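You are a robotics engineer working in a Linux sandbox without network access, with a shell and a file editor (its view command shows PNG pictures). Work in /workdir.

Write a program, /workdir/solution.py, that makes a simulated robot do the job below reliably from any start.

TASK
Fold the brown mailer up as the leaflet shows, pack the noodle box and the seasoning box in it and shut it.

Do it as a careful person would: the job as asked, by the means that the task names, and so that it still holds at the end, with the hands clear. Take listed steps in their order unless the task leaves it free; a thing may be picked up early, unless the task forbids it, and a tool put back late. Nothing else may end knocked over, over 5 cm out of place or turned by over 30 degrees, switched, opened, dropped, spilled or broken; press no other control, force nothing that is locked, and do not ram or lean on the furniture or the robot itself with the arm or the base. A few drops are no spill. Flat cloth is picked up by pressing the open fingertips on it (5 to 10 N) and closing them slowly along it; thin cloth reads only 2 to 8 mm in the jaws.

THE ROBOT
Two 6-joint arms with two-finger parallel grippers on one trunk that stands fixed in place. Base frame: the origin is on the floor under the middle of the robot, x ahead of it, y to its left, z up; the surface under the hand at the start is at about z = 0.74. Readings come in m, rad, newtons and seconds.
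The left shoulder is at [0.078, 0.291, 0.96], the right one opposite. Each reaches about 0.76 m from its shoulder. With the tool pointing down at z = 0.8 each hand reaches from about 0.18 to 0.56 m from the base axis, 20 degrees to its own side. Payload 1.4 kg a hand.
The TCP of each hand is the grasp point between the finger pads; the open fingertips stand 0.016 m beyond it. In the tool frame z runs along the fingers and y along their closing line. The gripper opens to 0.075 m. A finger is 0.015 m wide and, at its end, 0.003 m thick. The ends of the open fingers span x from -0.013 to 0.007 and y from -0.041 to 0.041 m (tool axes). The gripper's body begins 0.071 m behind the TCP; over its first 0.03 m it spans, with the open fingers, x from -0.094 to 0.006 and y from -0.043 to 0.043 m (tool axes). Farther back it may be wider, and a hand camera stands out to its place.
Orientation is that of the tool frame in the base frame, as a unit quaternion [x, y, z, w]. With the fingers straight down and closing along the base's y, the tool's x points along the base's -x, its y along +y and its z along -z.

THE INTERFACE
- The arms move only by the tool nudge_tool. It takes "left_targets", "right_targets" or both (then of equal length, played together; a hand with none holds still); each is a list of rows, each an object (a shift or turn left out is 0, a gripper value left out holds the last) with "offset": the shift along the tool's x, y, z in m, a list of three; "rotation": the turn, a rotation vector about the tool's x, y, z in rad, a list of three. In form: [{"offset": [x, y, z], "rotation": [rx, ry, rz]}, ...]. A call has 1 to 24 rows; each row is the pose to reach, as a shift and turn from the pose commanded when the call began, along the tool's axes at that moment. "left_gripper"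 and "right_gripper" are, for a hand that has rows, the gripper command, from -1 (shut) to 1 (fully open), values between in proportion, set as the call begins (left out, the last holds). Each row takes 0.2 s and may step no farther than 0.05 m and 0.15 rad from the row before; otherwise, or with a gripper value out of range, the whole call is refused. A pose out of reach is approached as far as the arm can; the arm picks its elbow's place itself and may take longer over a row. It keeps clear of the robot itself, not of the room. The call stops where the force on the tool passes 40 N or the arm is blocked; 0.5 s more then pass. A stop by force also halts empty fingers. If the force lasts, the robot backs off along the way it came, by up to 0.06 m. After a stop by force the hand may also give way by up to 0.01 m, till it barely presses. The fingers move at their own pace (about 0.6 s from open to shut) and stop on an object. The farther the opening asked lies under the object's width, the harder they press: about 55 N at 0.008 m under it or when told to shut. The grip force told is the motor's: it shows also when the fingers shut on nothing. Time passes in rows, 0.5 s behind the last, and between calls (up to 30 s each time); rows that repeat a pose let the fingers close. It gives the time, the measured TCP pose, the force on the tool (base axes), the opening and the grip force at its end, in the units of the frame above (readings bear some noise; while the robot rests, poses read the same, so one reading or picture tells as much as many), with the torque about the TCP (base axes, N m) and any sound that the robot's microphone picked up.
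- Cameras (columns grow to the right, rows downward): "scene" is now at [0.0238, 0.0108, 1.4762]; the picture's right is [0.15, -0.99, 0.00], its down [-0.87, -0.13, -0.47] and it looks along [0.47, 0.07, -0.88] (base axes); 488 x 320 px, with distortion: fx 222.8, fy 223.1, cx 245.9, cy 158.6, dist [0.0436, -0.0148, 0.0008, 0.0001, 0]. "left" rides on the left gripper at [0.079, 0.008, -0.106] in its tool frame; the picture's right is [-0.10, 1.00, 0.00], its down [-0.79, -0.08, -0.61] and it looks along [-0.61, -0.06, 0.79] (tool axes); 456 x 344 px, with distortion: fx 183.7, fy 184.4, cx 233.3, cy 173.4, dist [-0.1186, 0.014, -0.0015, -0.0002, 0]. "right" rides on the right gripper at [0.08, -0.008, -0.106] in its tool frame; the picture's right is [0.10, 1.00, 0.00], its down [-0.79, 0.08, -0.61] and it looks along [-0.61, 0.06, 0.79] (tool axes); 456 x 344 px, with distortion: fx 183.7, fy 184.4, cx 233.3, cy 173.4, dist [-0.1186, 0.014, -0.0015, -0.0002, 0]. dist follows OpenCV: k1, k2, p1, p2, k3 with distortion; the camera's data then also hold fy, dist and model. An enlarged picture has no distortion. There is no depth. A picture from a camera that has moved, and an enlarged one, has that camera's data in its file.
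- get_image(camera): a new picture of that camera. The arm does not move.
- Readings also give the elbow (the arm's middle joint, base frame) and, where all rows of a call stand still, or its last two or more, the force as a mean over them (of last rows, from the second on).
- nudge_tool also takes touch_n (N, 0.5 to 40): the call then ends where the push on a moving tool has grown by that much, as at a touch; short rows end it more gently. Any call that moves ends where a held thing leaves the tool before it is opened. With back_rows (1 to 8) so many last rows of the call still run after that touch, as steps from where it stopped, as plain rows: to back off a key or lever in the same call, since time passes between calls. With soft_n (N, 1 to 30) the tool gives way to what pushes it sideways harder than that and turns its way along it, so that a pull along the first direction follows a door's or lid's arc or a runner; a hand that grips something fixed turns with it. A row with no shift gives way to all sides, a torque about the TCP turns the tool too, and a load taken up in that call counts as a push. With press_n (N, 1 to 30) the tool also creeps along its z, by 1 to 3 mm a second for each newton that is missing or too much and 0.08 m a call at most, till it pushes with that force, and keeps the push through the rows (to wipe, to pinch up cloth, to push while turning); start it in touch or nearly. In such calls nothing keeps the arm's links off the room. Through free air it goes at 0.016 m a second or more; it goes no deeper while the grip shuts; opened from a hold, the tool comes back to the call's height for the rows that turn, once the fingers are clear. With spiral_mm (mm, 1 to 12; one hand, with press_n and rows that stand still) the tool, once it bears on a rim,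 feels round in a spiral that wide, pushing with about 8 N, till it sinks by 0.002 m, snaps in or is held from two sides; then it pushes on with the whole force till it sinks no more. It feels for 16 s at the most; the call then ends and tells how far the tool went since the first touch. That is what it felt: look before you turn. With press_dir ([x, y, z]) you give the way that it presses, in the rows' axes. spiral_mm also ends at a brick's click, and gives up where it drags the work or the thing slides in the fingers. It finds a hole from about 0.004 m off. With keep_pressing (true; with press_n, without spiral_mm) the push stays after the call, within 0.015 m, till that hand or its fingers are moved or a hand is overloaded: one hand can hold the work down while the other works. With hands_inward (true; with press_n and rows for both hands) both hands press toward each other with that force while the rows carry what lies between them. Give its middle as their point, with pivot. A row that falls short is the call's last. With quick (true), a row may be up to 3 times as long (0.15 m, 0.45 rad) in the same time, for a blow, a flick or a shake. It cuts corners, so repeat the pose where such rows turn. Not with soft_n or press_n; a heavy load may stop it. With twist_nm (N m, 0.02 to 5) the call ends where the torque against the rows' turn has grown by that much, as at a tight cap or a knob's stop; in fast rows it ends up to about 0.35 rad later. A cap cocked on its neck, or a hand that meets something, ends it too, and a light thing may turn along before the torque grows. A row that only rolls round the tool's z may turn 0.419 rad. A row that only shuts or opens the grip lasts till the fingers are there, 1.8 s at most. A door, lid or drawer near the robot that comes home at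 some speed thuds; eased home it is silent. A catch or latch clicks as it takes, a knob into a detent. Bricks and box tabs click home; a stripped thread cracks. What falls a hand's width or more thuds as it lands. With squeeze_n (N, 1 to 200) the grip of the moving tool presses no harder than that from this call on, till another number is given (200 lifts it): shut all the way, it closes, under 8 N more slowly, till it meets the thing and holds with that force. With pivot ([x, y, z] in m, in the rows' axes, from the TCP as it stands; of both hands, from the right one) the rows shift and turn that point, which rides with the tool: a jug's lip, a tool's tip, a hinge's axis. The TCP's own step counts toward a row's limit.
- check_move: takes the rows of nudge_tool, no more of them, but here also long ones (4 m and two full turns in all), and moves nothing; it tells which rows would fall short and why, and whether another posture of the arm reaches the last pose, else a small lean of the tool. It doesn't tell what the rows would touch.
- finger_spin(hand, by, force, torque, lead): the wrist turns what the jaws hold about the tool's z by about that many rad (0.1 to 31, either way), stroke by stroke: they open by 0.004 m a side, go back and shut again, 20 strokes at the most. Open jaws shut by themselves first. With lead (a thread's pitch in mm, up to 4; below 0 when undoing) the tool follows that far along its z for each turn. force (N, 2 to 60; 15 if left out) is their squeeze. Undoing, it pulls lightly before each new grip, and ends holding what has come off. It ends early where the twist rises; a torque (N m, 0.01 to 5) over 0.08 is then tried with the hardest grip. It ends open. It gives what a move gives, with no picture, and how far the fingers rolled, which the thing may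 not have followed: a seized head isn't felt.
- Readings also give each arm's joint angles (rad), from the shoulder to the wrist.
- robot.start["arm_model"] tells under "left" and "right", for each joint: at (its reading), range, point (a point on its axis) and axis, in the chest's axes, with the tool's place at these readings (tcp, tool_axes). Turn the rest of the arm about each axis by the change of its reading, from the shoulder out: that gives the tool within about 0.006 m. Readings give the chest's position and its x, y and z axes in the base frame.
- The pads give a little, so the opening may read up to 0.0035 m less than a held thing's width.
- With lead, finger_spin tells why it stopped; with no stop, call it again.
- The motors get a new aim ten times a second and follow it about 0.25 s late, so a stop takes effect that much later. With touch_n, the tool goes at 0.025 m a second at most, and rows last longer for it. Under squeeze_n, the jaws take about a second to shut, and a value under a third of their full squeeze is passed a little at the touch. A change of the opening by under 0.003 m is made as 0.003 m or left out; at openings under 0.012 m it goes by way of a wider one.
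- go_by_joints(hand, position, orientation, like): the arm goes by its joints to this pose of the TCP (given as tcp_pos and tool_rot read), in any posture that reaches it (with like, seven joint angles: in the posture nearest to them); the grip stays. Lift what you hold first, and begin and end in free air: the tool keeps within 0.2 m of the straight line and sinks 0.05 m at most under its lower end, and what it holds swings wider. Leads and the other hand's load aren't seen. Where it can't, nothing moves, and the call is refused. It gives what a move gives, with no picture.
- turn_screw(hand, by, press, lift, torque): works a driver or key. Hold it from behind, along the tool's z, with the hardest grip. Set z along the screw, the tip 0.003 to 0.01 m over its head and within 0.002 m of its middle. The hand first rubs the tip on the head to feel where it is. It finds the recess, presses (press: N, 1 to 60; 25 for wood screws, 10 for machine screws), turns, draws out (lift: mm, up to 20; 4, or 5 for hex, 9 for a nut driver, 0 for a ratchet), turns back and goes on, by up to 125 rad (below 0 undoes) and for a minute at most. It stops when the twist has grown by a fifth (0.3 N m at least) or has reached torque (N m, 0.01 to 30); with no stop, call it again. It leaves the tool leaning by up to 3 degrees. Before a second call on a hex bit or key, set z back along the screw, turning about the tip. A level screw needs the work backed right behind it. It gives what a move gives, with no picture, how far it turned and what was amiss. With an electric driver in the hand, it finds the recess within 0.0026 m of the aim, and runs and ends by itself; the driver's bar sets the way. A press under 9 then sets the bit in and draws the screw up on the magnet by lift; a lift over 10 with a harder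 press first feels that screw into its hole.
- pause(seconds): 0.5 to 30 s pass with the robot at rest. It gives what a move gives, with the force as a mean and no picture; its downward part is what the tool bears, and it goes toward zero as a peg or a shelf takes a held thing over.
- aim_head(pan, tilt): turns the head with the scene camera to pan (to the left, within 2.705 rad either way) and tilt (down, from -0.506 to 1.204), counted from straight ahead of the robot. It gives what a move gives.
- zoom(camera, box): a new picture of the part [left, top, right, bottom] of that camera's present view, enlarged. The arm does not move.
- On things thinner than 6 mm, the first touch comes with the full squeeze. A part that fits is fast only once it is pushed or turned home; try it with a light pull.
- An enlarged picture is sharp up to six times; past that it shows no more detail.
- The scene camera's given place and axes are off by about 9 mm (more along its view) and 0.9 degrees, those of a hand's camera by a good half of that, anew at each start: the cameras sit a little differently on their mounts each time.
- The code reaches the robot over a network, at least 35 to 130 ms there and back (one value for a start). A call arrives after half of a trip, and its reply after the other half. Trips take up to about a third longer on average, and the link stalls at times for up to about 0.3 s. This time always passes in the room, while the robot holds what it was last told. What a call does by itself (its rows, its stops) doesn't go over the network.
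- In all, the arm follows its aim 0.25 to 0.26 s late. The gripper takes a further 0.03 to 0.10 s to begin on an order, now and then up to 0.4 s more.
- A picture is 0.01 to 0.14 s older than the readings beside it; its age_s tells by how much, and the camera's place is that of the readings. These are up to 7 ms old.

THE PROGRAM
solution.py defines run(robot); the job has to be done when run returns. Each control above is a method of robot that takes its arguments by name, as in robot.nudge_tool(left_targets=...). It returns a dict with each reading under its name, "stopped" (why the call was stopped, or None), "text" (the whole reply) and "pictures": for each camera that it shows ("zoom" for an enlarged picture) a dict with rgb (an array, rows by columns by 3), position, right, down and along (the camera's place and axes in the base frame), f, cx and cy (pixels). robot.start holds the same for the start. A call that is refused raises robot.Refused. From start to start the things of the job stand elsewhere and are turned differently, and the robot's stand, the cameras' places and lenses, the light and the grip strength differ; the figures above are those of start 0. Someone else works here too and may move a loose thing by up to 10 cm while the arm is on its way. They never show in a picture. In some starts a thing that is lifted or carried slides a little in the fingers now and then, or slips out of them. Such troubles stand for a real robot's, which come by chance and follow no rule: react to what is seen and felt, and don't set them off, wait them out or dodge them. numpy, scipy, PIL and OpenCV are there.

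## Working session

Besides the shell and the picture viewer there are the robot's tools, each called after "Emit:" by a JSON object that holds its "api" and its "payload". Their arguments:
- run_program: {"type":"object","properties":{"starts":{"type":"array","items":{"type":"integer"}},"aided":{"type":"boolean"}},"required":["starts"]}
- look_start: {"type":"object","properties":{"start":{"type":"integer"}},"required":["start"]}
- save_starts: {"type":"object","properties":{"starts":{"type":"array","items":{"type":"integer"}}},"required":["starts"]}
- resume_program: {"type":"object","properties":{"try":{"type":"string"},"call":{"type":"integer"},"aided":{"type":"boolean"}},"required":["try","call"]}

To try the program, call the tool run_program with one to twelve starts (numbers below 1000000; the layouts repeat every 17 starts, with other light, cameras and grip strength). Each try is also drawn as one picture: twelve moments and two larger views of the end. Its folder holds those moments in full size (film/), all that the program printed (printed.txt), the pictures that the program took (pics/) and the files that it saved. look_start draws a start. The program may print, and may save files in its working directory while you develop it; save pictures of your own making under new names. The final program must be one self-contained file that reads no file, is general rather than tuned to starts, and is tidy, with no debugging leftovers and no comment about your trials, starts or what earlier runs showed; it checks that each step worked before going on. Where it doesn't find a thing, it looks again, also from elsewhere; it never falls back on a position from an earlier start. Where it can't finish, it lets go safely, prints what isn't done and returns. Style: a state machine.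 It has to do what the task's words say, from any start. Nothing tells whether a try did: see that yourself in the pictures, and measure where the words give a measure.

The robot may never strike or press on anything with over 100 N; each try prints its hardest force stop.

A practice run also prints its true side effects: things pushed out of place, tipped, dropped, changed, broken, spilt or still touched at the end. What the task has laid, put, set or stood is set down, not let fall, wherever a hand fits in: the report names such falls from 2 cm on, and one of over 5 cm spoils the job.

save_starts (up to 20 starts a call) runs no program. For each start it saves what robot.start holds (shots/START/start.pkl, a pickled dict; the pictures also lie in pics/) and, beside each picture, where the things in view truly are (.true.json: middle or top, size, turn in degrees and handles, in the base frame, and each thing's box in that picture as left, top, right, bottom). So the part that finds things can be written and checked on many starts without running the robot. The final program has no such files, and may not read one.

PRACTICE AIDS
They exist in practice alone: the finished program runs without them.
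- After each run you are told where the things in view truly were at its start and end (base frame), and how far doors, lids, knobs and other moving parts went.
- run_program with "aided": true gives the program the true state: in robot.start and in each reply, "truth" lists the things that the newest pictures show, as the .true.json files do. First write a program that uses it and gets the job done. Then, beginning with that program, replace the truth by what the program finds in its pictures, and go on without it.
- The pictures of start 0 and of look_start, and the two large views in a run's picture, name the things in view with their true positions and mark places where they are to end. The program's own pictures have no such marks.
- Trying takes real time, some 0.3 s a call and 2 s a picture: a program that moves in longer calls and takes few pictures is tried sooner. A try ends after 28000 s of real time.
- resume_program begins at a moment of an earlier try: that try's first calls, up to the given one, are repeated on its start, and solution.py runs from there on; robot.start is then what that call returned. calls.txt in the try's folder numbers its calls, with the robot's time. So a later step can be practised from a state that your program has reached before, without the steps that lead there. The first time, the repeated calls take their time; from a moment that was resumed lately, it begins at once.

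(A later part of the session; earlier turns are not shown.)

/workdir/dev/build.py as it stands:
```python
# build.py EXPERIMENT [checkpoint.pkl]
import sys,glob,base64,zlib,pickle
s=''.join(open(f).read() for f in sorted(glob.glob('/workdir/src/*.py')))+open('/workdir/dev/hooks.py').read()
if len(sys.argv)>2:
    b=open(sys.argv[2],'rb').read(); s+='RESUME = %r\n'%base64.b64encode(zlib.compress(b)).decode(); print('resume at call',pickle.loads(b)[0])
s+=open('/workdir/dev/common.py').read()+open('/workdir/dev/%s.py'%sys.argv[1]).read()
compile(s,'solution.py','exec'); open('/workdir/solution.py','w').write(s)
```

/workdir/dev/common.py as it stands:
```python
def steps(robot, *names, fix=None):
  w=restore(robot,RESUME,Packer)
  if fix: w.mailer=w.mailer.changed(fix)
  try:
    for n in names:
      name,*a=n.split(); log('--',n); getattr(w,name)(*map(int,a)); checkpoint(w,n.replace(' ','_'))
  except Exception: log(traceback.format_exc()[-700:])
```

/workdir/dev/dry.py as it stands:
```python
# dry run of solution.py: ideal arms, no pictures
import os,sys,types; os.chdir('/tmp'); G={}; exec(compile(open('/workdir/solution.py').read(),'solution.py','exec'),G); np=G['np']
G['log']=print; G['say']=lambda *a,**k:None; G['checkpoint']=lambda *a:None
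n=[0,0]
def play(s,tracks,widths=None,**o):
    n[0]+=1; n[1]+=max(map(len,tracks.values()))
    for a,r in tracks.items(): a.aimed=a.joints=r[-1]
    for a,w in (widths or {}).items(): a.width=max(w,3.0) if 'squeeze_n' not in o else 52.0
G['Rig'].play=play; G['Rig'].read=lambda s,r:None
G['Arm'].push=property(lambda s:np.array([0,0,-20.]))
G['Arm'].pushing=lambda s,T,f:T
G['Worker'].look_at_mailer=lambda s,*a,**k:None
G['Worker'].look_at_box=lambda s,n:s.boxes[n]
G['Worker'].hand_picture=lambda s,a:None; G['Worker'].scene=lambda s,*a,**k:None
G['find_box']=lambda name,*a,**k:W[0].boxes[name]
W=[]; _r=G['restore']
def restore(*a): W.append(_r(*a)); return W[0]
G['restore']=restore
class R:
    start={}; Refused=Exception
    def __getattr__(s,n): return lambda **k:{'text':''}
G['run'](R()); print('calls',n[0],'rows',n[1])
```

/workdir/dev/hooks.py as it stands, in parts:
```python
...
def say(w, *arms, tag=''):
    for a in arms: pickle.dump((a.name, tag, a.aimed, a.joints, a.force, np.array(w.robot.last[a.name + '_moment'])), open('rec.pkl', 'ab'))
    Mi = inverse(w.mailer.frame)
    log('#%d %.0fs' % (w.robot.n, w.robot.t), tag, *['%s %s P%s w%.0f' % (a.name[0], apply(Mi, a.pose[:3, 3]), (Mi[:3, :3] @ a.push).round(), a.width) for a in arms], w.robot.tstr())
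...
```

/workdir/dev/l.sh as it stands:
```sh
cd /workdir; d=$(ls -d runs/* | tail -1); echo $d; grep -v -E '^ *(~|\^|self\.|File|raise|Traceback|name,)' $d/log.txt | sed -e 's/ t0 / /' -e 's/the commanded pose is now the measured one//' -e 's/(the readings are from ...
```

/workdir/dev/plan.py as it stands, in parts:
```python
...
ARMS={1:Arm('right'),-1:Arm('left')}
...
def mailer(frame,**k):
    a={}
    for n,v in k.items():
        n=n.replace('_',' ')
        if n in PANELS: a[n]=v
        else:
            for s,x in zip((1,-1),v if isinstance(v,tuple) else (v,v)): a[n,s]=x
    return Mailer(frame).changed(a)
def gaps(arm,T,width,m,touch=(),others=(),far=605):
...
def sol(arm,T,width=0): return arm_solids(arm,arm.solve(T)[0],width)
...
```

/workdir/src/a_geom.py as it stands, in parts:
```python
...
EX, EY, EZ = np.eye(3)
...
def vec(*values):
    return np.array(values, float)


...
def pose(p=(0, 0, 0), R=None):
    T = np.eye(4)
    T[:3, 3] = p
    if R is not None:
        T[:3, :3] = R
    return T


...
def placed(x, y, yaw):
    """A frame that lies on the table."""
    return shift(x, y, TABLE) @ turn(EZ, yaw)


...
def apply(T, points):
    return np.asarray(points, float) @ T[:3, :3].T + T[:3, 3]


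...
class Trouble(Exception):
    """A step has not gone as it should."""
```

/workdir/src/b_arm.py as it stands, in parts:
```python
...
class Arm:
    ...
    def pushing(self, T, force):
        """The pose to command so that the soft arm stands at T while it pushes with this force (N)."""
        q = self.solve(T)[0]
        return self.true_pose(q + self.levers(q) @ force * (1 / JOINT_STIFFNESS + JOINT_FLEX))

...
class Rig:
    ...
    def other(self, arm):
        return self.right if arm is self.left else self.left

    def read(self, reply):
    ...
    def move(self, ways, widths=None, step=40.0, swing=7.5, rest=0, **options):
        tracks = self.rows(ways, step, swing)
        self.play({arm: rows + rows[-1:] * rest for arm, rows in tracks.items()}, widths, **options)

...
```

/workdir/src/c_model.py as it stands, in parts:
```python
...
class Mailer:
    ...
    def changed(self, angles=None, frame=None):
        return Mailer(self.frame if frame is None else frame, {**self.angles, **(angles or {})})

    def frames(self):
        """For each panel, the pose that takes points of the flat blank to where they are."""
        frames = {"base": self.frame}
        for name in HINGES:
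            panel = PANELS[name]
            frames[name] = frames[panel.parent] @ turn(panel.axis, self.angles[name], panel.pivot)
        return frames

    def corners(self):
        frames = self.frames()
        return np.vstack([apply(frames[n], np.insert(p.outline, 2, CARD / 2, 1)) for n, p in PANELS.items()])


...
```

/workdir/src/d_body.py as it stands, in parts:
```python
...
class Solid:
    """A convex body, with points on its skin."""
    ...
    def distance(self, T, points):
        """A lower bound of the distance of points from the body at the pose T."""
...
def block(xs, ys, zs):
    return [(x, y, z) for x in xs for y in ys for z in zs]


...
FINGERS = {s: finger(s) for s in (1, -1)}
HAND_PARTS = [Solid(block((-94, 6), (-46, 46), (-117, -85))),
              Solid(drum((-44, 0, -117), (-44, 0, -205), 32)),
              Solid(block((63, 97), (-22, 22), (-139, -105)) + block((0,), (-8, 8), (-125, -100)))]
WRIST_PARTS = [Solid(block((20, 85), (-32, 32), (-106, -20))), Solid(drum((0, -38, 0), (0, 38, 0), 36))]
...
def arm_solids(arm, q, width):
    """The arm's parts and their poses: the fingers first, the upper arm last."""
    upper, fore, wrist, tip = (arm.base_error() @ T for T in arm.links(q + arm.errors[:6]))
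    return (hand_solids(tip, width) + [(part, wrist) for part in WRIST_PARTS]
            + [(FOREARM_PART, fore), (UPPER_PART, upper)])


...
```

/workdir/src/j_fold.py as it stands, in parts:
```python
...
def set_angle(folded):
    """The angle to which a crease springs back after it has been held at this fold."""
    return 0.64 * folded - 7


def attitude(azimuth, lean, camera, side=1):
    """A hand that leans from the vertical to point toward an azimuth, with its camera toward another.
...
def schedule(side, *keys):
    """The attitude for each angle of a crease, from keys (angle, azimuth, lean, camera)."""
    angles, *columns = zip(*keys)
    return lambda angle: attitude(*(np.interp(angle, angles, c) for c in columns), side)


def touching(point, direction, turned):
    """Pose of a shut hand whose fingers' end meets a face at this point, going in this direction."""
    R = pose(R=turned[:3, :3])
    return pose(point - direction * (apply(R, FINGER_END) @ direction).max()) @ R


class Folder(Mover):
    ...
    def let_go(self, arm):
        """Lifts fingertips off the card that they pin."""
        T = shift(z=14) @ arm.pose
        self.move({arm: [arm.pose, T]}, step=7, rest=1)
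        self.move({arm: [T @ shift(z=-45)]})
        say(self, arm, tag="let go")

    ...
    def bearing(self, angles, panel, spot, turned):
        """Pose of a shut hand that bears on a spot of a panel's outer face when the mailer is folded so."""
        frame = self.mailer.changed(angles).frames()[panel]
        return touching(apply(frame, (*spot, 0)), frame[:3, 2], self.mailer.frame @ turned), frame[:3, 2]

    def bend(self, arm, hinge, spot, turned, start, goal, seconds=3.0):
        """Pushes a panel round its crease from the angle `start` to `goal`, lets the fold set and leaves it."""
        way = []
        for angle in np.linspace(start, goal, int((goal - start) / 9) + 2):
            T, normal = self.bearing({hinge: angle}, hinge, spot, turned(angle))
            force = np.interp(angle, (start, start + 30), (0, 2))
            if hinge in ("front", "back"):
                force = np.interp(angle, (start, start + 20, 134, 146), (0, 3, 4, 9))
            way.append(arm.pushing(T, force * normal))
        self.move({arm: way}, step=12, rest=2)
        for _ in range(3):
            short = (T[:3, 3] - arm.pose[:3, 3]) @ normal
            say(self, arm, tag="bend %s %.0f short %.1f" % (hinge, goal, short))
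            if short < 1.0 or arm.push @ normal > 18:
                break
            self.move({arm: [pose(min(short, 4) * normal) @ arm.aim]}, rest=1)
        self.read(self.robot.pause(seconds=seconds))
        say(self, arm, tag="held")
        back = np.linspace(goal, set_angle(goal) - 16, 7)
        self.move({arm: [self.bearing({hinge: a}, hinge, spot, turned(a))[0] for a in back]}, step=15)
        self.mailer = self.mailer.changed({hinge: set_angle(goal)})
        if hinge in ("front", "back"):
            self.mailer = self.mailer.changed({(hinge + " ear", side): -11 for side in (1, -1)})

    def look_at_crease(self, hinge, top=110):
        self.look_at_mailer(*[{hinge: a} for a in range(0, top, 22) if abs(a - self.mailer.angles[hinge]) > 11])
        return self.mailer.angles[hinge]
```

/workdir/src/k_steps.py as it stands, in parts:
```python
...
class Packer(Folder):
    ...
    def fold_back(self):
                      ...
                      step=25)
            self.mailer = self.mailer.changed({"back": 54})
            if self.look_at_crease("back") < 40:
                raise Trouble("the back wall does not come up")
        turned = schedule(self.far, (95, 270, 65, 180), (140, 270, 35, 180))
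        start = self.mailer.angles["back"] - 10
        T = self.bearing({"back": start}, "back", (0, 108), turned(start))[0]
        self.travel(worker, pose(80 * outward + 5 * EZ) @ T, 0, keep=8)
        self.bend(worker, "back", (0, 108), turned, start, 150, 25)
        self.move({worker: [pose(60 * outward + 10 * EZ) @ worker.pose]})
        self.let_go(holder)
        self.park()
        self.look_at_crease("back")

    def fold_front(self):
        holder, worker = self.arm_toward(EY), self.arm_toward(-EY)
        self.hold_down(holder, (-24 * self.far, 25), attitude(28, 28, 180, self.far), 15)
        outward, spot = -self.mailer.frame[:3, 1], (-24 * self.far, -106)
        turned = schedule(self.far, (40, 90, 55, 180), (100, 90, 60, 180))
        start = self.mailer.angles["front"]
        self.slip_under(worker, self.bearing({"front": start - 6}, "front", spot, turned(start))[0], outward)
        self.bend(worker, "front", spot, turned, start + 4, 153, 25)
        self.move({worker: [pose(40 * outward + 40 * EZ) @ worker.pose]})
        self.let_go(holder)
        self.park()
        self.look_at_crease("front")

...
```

View /tmp/m1.png

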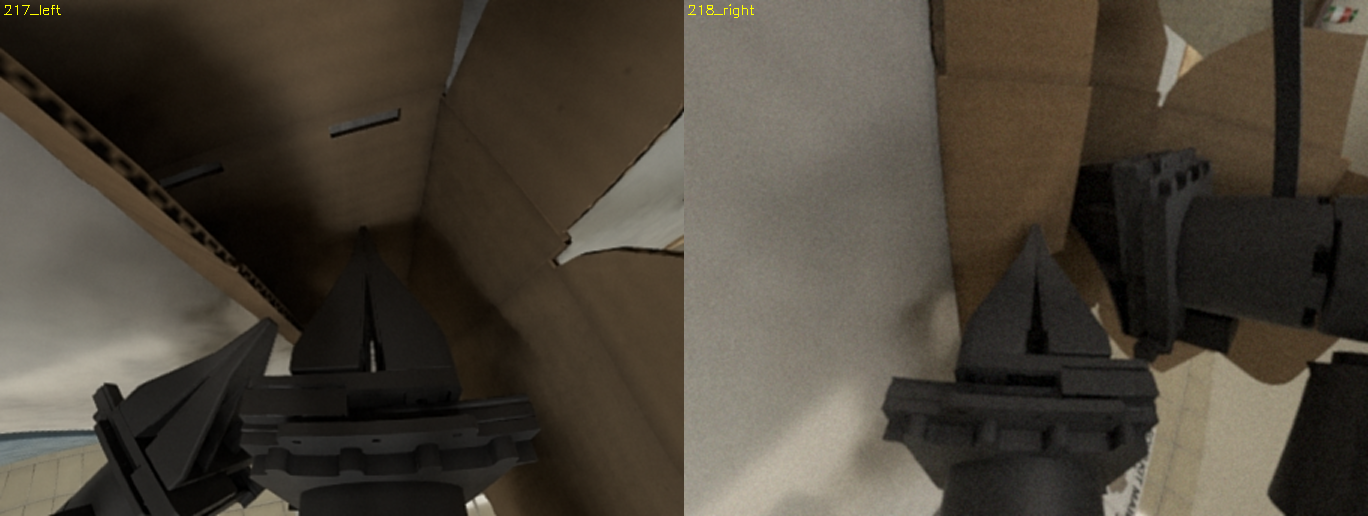

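```bash
cd /workdir && python3 - <<'EOF'
s=open('src/j_fold.py').read()
a=s.index('    def bend(self'); b=s.index('    def look_at_crease')
s=s[:a]+'''    def push_round(self, arm, hinge, spot, turned, start, goal, effort):
        """Pushes a panel round its crease from the angle `start` to `goal`; `effort` gives the force at each."""
        way = []
        for angle in np.linspace(start, goal, int((goal - start) / 9) + 2):
            T, normal = self.bearing({hinge: angle}, hinge, spot, turned(angle))
            way.append(arm.pushing(T, effort(angle) * normal))
        self.move({arm: way}, step=12, rest=2)
        for _ in range(3):
            short = (T[:3, 3] - arm.pose[:3, 3]) @ normal
            say(self, arm, tag="bend %s %.0f short %.1f" % (hinge, goal, short))
            if short < 1.0 or arm.push @ normal > 18:
                break
            self.move({arm: [pose(min(short, 4) * normal) @ arm.aim]}, rest=1)

    def bend(self, arm, hinge, spot, turned, start, goal, seconds=10.0, effort=None):
        """Pushes a panel round its crease, lets the fold set and leaves the panel as it springs back."""
        self.push_round(arm, hinge, spot, turned, start, goal, effort or ramp((start, 0), (start + 30, 2)))
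        self.read(self.robot.pause(seconds=seconds))
        say(self, arm, tag="held")
        back = np.linspace(goal, set_angle(goal) - 16, 7)
        self.move({arm: [self.bearing({hinge: a}, hinge, spot, turned(a))[0] for a in back]}, step=15)
        self.mailer = self.mailer.changed({hinge: set_angle(goal)})
        if hinge in ("front", "back"):
            self.mailer = self.mailer.changed({(hinge + " ear", side): -16 for side in (1, -1)})

'''+s[b:]
s=s.replace('''def touching(''','''def ramp(*keys):
    """The function that runs straight through these keys (argument, value)."""
    return lambda x: np.interp(x, *zip(*keys))


def touching(''')
open('src/j_fold.py','w').write(s)
s=open('src/k_steps.py').read()
s=s.replace("turned, start, 150, 25)","turned, start, 150, 25, ramp((50, 0), (80, 3), (134, 4), (146, 10)))")
s=s.replace('''        self.bend(worker, "front", spot, turned, start + 4, 153, 25)
        self.move({worker: [pose(40 * outward + 40 * EZ) @ worker.pose]})
        self.let_go(holder)
''','''        effort = ramp((25, 0), (45, 3), (134, 3), (146, 10))
        self.push_round(worker, "front", spot, turned, start + 4, 122, effort)
        self.let_go(holder)
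        self.bend(worker, "front", spot, turned, 125, 153, 25, effort)
        self.move({worker: [pose(40 * outward + 40 * EZ) @ worker.pose]})
''').replace("(40, 90, 55, 180), (100, 90, 60, 180))","(40, 90, 55, 180), (100, 90, 62, 180), (122, 90, 62, 180), (150, 90, 50, 180))")
open('src/k_steps.py','w').write(s)
s=open('src/d_body.py').read()
s=s.replace("Solid(block((-94, 6), (-46, 46), (-117, -85)))","Solid(block((-94, 6), (-48, 48), (-117, -83)))")
open('src/d_body.py','w').write(s)
EOF
cat > dev/x6.py <<'EOF'
def run(robot): steps(robot,'fold_front','face_front','fold_ears 1','fold_ears -1','right_back -1','lift_side 1','raise_side 1')
EOF
python3 dev/build.py x6 runs/037_start0/ck_fold_back.pkl && python3 dev/dry.py | tail -2
```

```text
resume at call 163
-- raise_side 1
calls 69 rows 720
```

Emit:
{"api": "resume_program", "payload": {"try": "037_start0", "call": 163, "aided": true}}

```text
start 0: the program ran to its end; ended at 439 s after 18 calls; force stops 0; side effects: none; picture: runs/039_start0/film.png
truly, at the start (base frame, m): brown mailer middle [0.408, -0.043, 0.741], turned -27.0 degrees; noodle box middle [0.5, 0.472, 0.751], turned 47.0 degrees; brown mailer inside top [0.41, -0.039, 0.743], turned -27.0 degrees; seasoning box middle [0.326, -0.277, 0.749], turned 115.0 degrees; brown mailer front wall middle [0.367, -0.123, 0.741], turned to 0.0 degrees (shut 90.0, open 0.0); brown mailer left front ear middle [0.26, -0.066, 0.741], turned to -0.0 degrees (shut 90.0, open 0.0); brown mailer left outer wall middle [0.293, 0.017, 0.741], turned to -0.0 degrees (shut 90.0, open 0.0); brown mailer left back ear middle [0.342, 0.092, 0.741], turned to 0.0 degrees (shut 90.0, open 0.0); brown mailer left lid wing middle [0.393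, 0.168, 0.741], turned to 0.0 degrees (shut 90.0, open 0.0); brown mailer left wall top middle [0.262, 0.033, 0.741], turned to -0.0 degrees (shut 90.0, open 0.0); brown mailer left inner wall middle [0.231, 0.049, 0.741], turned to -0.0 degrees (shut 90.0, open 0.0); brown mailer right front ear middle [0.475, -0.178, 0.741], turned to -0.0 degrees (shut 90.0, open 0.0); brown mailer back wall middle [0.45, 0.038, 0.741], turned to -0.0 degrees (shut 90.0, open 0.0); brown mailer right outer wall middle [0.524, -0.103, 0.741], turned to -0.0 degrees (shut 90.0, open 0.0); brown mailer lid middle [0.491, 0.117, 0.741], turned to -0.0 degrees (shut 90.0, open 0.0); brown mailer right wall top middle [0.554, -0.119, 0.741], turned to 0.0 degrees (shut 90.0, open 0.0)
truly, at the end (base frame, m): brown mailer middle [0.392, 0.037, 0.741], turned -9.0 degrees; noodle box middle [0.464, 0.47, 0.751], turned 1.0 degrees; brown mailer inside top [0.392, 0.041, 0.743], turned -9.0 degrees; seasoning box middle [0.32, -0.453, 0.749], turned 180.0 degrees
truly, parts that move: brown mailer front wall turns from 90 (shut) to 0 (open) degrees: 0 at the start, 0 to 117.4 on the way, 60.7 at the end; brown mailer left front ear turns from 90 (shut) to 0 (open) degrees: -0 at the start, -0 to 1.2 on the way, 1.2 at the end; brown mailer left outer wall turns from 90 (shut) to 0 (open) degrees: -0 at the start, -0 to -0 on the way, 0 at the end; brown mailer left back ear turns from 90 (shut) to 0 (open) degrees: 0 at the start, -18.6 to 0 on the way, -18.6 at the end; brown mailer left lid wing turns from 90 (shut) to 0 (open) degrees: 0 at the start, 0 to 1.2 on the way, 1.2 at the end; brown mailer left wall top turns from 90 (shut) to 0 (open) degrees: -0 at the start, -0.1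 to -0 on the way, -0.1 at the end; brown mailer left inner wall turns from 90 (shut) to 0 (open) degrees: -0 at the start, -0 to -0 on the way, -0 at the end; brown mailer right front ear turns from 90 (shut) to 0 (open) degrees: -0 at the start, -0 to -0 on the way, 0 at the end
```

```bash
cd /workdir && bash dev/l.sh '[LR]w' | grep -v -E "checkpoint|beside|under|let go| bend \(|^--" | sed -e 's/M\[\([^,]*\),\([^,]*\),[^]]*\]/M\1\2/'
```

```text
runs/039_start0
 look#165 0.89 n133 off[3 2] -0.2 Rbe=-11/-19
#166 382s hold l [-28.9 27 3.9] P[1 0 -15] w0 M389 -17 y-3.0 B=89 F=18 Lbe=-19 Lfe=1 T=22
#170 392s bend front 122 short 0.6 r [-27.3 -38.7 38.3] P[2 5 1] w0 M390 -17 y-3.0 B=89 F=117 Lbe=-19 Lfe=1
#173 397s bend front 153 short -6.2 r [-25.1 -21.8 16.5] P[0 1 -3] w0 M392 37 y-9.0 B=85 F=61 Lbe=-19 Lfe=1 T=22
#174 423s held r [-24.9 -21.8 15.4] P[0 -0 -1] w0 M392 37 y-9.0 B=85 F=61 Lbe=-19 Lfe=1 T=22
 look#180 0.31 n101 off[1 -6] 3.0 F=22/61 Rfe=-16/0 Rbe=-14/-19 Lfe=-16/1
<run_path>.Trouble: the mailer is not to be seen
```

```bash
cd /workdir && cat >> dev/plan.py <<'EOF'
def densify(s,step=7.0):
    h=ConvexHull(s.corners); P=[s.skin]
    for t in h.simplices:
        for i,j in ((0,1),(1,2),(0,2)):
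            a,b=s.corners[t[i]],s.corners[t[j]]; P.append(np.linspace(a,b,int(np.linalg.norm(a-b)/step)+2))
    s.skin=np.unique(np.vstack(P).round(0),axis=0)
for _s in [*FINGERS[1],*FINGERS[-1],*HAND_PARTS,*WRIST_PARTS]: densify(_s)
EOF
cat > /tmp/p2.py <<'EOF'
exec(open('/workdir/dev/plan.py').read())
import itertools
F=placed(390,0,0); H,W=ARMS[-1],ARMS[1]
def ev(xh,yh,az,lean,cam,dx,azw,l,camw,r=47,S=None):
    worst=np.full(5,99.)
    for a in (120,154):
        m=mailer(F,back=89,front=a,flap=22); fr=m.frames()['front']
        T=touching(apply(fr,(xh+dx,-59-r,0)),fr[:3,2],F@attitude(azw,l,camw))
        worst=np.minimum(worst,gaps(W,T,0,m,touch=['front'],others=[S]))
    return worst
Th=F@touching(vec(-24,25,3),-EZ,attitude(28,28,180)); print('now',ev(-24,25,28,28,180,0,90,60,180,S=sol(H,Th)))
res=[]
for xh,yh,az,lean in itertools.product((-30,),(20,27,34),(10,16,24,32),(15,25,35,45)):
    Th=F@touching(vec(xh,yh,3),-EZ,attitude(az,lean,180))
    g=gaps(H,Th,0,mailer(F,back=89,front=152,flap=22),touch=['base'])
    if min(g[0]-4,g[1],g[3])<2: continue
    S=sol(H,Th)
    for dx,azw,l in itertools.product((0,15),(90,110,125),(60,68)):
        worst=ev(xh,yh,az,lean,180,dx,azw,l,90+azw,S=S)
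        res.append((-min(g[1]+10,worst[0],worst[1],worst[3],worst[4]-3)+dx/8,xh,yh,az,lean,dx,azw,l,g.round(),worst.round()))
for r in sorted(res,key=lambda r:r[:1])[:8]: print(r[1:])
print(len(res))
EOF
python3 /tmp/p2.py
```

```text
now [31.97 18.79 24.83 24.89 11.27]
(-30, 20, 32, 15, 0, 90, 60, array([48.,  4., 42., 27., 99.]), array([32., 19., 25., 25., 16.]))
(-30, 20, 16, 35, 0, 110, 68, array([56.,  5., 18., 23., 99.]), array([20., 15.,  9., 13., 17.]))
(-30, 27, 16, 45, 0, 110, 68, array([46.,  3., 15., 13., 99.]), array([20., 15.,  9., 13., 20.]))
(-30, 20, 10, 45, 0, 110, 60, array([48.,  2., 16., 12., 99.]), array([28., 18., 15., 26., 16.]))
(-30, 20, 10, 45, 0, 110, 68, array([48.,  2., 16., 12., 99.]), array([20., 15.,  9., 13., 20.]))
(-30, 20, 16, 45, 0, 110, 68, array([45.,  4., 16., 13., 99.]), array([20., 15.,  9., 13., 15.]))
(-30, 20, 10, 45, 0, 90, 68, array([48.,  2., 16., 12., 99.]), array([25., 18., 16., 12., 20.]))
(-30, 20, 16, 35, 0, 90, 68, array([56.,  5., 18., 23., 99.]), array([25., 18., 16., 12., 19.]))
192
```

```bash
cd /workdir && cat > dev/x7.py <<'EOF'
def push_round(self, arm, hinge, spot, turned, start, goal, effort):
    o=self.other(arm); turned=schedule(1,(40, 90, 55, 180), (100, 90, 60, 180))
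    for angles in (np.linspace(start,130,13),[135],[139],[142],[145],[148],[151],[154]):
        way=[]
        for a in angles:
            T,n=self.bearing({hinge:a},hinge,spot,turned(a)); way.append(arm.pushing(T,effort(a)*n))
        self.move({arm:way},step=12,rest=1)
        A,B=[arm_solids(x,x.joints,0) for x in (arm,o)]
        g=min((round(s.distance(F,apply(G,t.skin))),i,j) for i,(s,F) in enumerate(A) for j,(t,G) in enumerate(B))
        say(self,arm,o,tag='%d %s %s %s'%(a,arm.force.round(),o.force.round(),g))
    self.robot.get_image(camera='left'); self.robot.get_image(camera='right')
    raise Trouble('x')
Packer.push_round=push_round
def run(robot): steps(robot,'fold_front')
EOF
python3 dev/build.py x7 runs/037_start0/ck_fold_back.pkl
```

```text
resume at call 163
```

Emit:
{"api": "resume_program", "payload": {"try": "037_start0", "call": 163, "aided": true}}

```text
start 0: the program ran to its end; ended at 399 s after 16 calls; force stops 0; side effects: kit box is still touched; kit box front is still touched; picture: runs/040_start0/film.png
truly, at the start (base frame, m): brown mailer middle [0.408, -0.043, 0.741], turned -27.0 degrees; noodle box middle [0.5, 0.472, 0.751], turned 47.0 degrees; brown mailer inside top [0.41, -0.039, 0.743], turned -27.0 degrees; seasoning box middle [0.326, -0.277, 0.749], turned 115.0 degrees; brown mailer front wall middle [0.367, -0.123, 0.741], turned to 0.0 degrees (shut 90.0, open 0.0); brown mailer left front ear middle [0.26, -0.066, 0.741], turned to -0.0 degrees (shut 90.0, open 0.0); brown mailer left outer wall middle [0.293, 0.017, 0.741], turned to -0.0 degrees (shut 90.0, open 0.0); brown mailer left back ear middle [0.342, 0.092, 0.741], turned to 0.0 degrees (shut 90.0, open 0.0); brown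 mailer left lid wing middle [0.393, 0.168, 0.741], turned to 0.0 degrees (shut 90.0, open 0.0); brown mailer left wall top middle [0.262, 0.033, 0.741], turned to -0.0 degrees (shut 90.0, open 0.0); brown mailer left inner wall middle [0.231, 0.049, 0.741], turned to -0.0 degrees (shut 90.0, open 0.0); brown mailer right front ear middle [0.475, -0.178, 0.741], turned to -0.0 degrees (shut 90.0, open 0.0); brown mailer back wall middle [0.45, 0.038, 0.741], turned to -0.0 degrees (shut 90.0, open 0.0); brown mailer right outer wall middle [0.524, -0.103, 0.741], turned to -0.0 degrees (shut 90.0, open 0.0); brown mailer lid middle [0.491, 0.117, 0.741], turned to -0.0 degrees (shut 90.0, open 0.0); brown mailer right wall top middle [0.554, -0.119, 0.741], turned to 0.0 degrees (shut 90.0, open 0.0)
truly, at the end (base frame, m): brown mailer middle [0.39, -0.015, 0.741], turned -3.0 degrees; noodle box middle [0.464, 0.47, 0.751], turned 1.0 degrees; brown mailer inside top [0.39, -0.011, 0.743], turned -3.0 degrees; seasoning box middle [0.32, -0.453, 0.749], turned 180.0 degrees; brown mailer front wall middle [0.388, -0.048, 0.758], turned to 147.3 degrees (shut 90.0, open 0.0); brown mailer back wall middle [0.393, 0.044, 0.773], turned to 88.9 degrees (shut 90.0, open 0.0); brown mailer left front ear middle [0.27, -0.049, 0.768], turned to -27.9 degrees (shut 90.0, open 0.0); brown mailer left back ear middle [0.274, 0.059, 0.771], turned to -18.6 degrees (shut 90.0, open 0.0); brown mailer left outer wall middle [0.26, -0.008, 0.741], turned to 0.0 degrees (shut 90.0, open 0.0); brown mailer lid middle [0.393, 0.046, 0.862], turned to 0.3 degrees (shut 90.0, open 0.0); brown mailer left wall top middle [0.225, -0.007, 0.742], turned to -0.0 degrees (shut 90.0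, open 0.0); brown mailer left lid wing middle [0.283, 0.051, 0.863], turned to 1.2 degrees (shut 90.0, open 0.0); brown mailer right front ear middle [0.506, -0.062, 0.768], turned to -27.9 degrees (shut 90.0, open 0.0); brown mailer left inner wall middle [0.191, -0.005, 0.741], turned to -0.0 degrees (shut 90.0, open 0.0); brown mailer right lid wing middle [0.503, 0.04, 0.863], turned to 0.2 degrees (shut 90.0, open 0.0); brown mailer tuck flap middle [0.392, 0.036, 0.945], turned to 22.2 degrees (shut 90.0, open 0.0)
truly, parts that move: brown mailer front wall turns from 90 (shut) to 0 (open) degrees: 0 at the start, 0 to 147.3 on the way, 147.3 at the end; brown mailer left front ear turns from 90 (shut) to 0 (open) degrees: -0 at the start, -27.9 to 1.2 on the way, -27.9 at the end; brown mailer left outer wall turns from 90 (shut) to 0 (open) degrees: -0 at the start, -0 to -0 on the way, 0 at the end; brown mailer left back ear turns from 90 (shut) to 0 (open) degrees: 0 at the start, -18.6 to 0 on the way, -18.6 at the end; brown mailer left lid wing turns from 90 (shut) to 0 (open) degrees: 0 at the start, 0 to 1.2 on the way, 1.2 at the end; brown mailer left wall top turns from 90 (shut) to 0 (open) degrees: -0 at the start, -0 to -0 on the way, -0 at the end; brown mailer left inner wall turns from 90 (shut) to 0 (open) degrees: -0 at the start, -0 to -0 on the way, -0 at the end; brown mailer right front ear turns from 90 (shut) to 0 (open) degrees: -0 at the start, -27.9 to -0 on the way, -27.9 at the end
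```

```bash
cd /workdir && bash dev/l.sh '[LR]w\|[LR]be\|Rfe' | grep -v -E "checkpoint|beside|under|let go| bend|^--"
```

```text
runs/040_start0
 look#165 0.89 n131 off[3 1] -0.2/-19
#166 381s hold l [-29.1 27 3.8] P[1 0 -16] w0 M[389, -17, 741] y-3.0 B=89 F=18 Lfe=1 T=22
#170 391s 130 [0 -6 2] [-1 -1 18] (21, 4, 7) r [-27.9 -34.7 34.4] P[1 7 -1] w0 l [-29.2 27.2 3.7] P[1 0 -16] w0 M[389, -17, 741] y-3.0 B=89 F=125 Lfe=1
#171 392s 135 [-4 -6 4] [-1 -1 16] (19, 4, 4) r [-27.5 -31.2 32.2] P[1 6 -2] w0 l [-29.2 27.2 3.7] P[1 0 -16] w0 M[389, -17, 741] y-3.0 B=89 F=131
#172 394s 139 [-3 -7 6] [-3 1 17] (16, 4, 4) r [-27.9 -28.7 30.7] P[2 7 -3] w0 l [-29.2 27.2 3.6] P[1 0 -16] w0 M[389, -17, 741] y-3.0 B=89 F=135 Lfe=-1
#173 395s 142 [-3 -10 10] [-3 1 18] (15, 4, 4) r [-28.1 -26.4 28.9] P[2 7 -5] w0 l [-29 27.2 3.7] P[1 0 -16] w0 M[389, -17, 741] y-3.0 B=89 F=139 Lfe=-7
#174 396s 145 [2 -10 8] [-3 1 18] (17, 4, 4) r [-28.2 -25.2 27.4] P[1 9 -8] w0 l [-29 27.3 3.7] P[1 0 -16] w0 M[389, -17, 741] y-3.0 B=89 F=142 Lfe=-14
#175 397s 148 [-2 -12 12] [-2 2 18] (17, 4, 4) r [-28.2 -24 26.5] P[2 10 -9] w0 l [-29.1 27.6 3.5] P[1 0 -16] w0 M[390, -16, 741] y-3.0 B=89 F=143 Lfe=-18
#176 398s 151 [-2 -12 11] [-1 -1 18] (16, 4, 4) r [-28.2 -22.7 25.7] P[2 11 -10] w0 l [-29.2 28.1 3.4] P[1 0 -15] w0 M[390, -16, 741] y-3.0 B=89 F=145 Lfe=-24
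#177 399s 154 [-2 -13 13] [-2 -0 18] (15, 4, 4) r [-28.3 -21.6 24.4] P[1 11 -12] w0 l [-29.2 28.8 3.8] P[1 -0 -15] w0 M[390, -15, 741] y-3.0 B=89 F=147 Lfe=-28
<run_path>.Trouble: x
```

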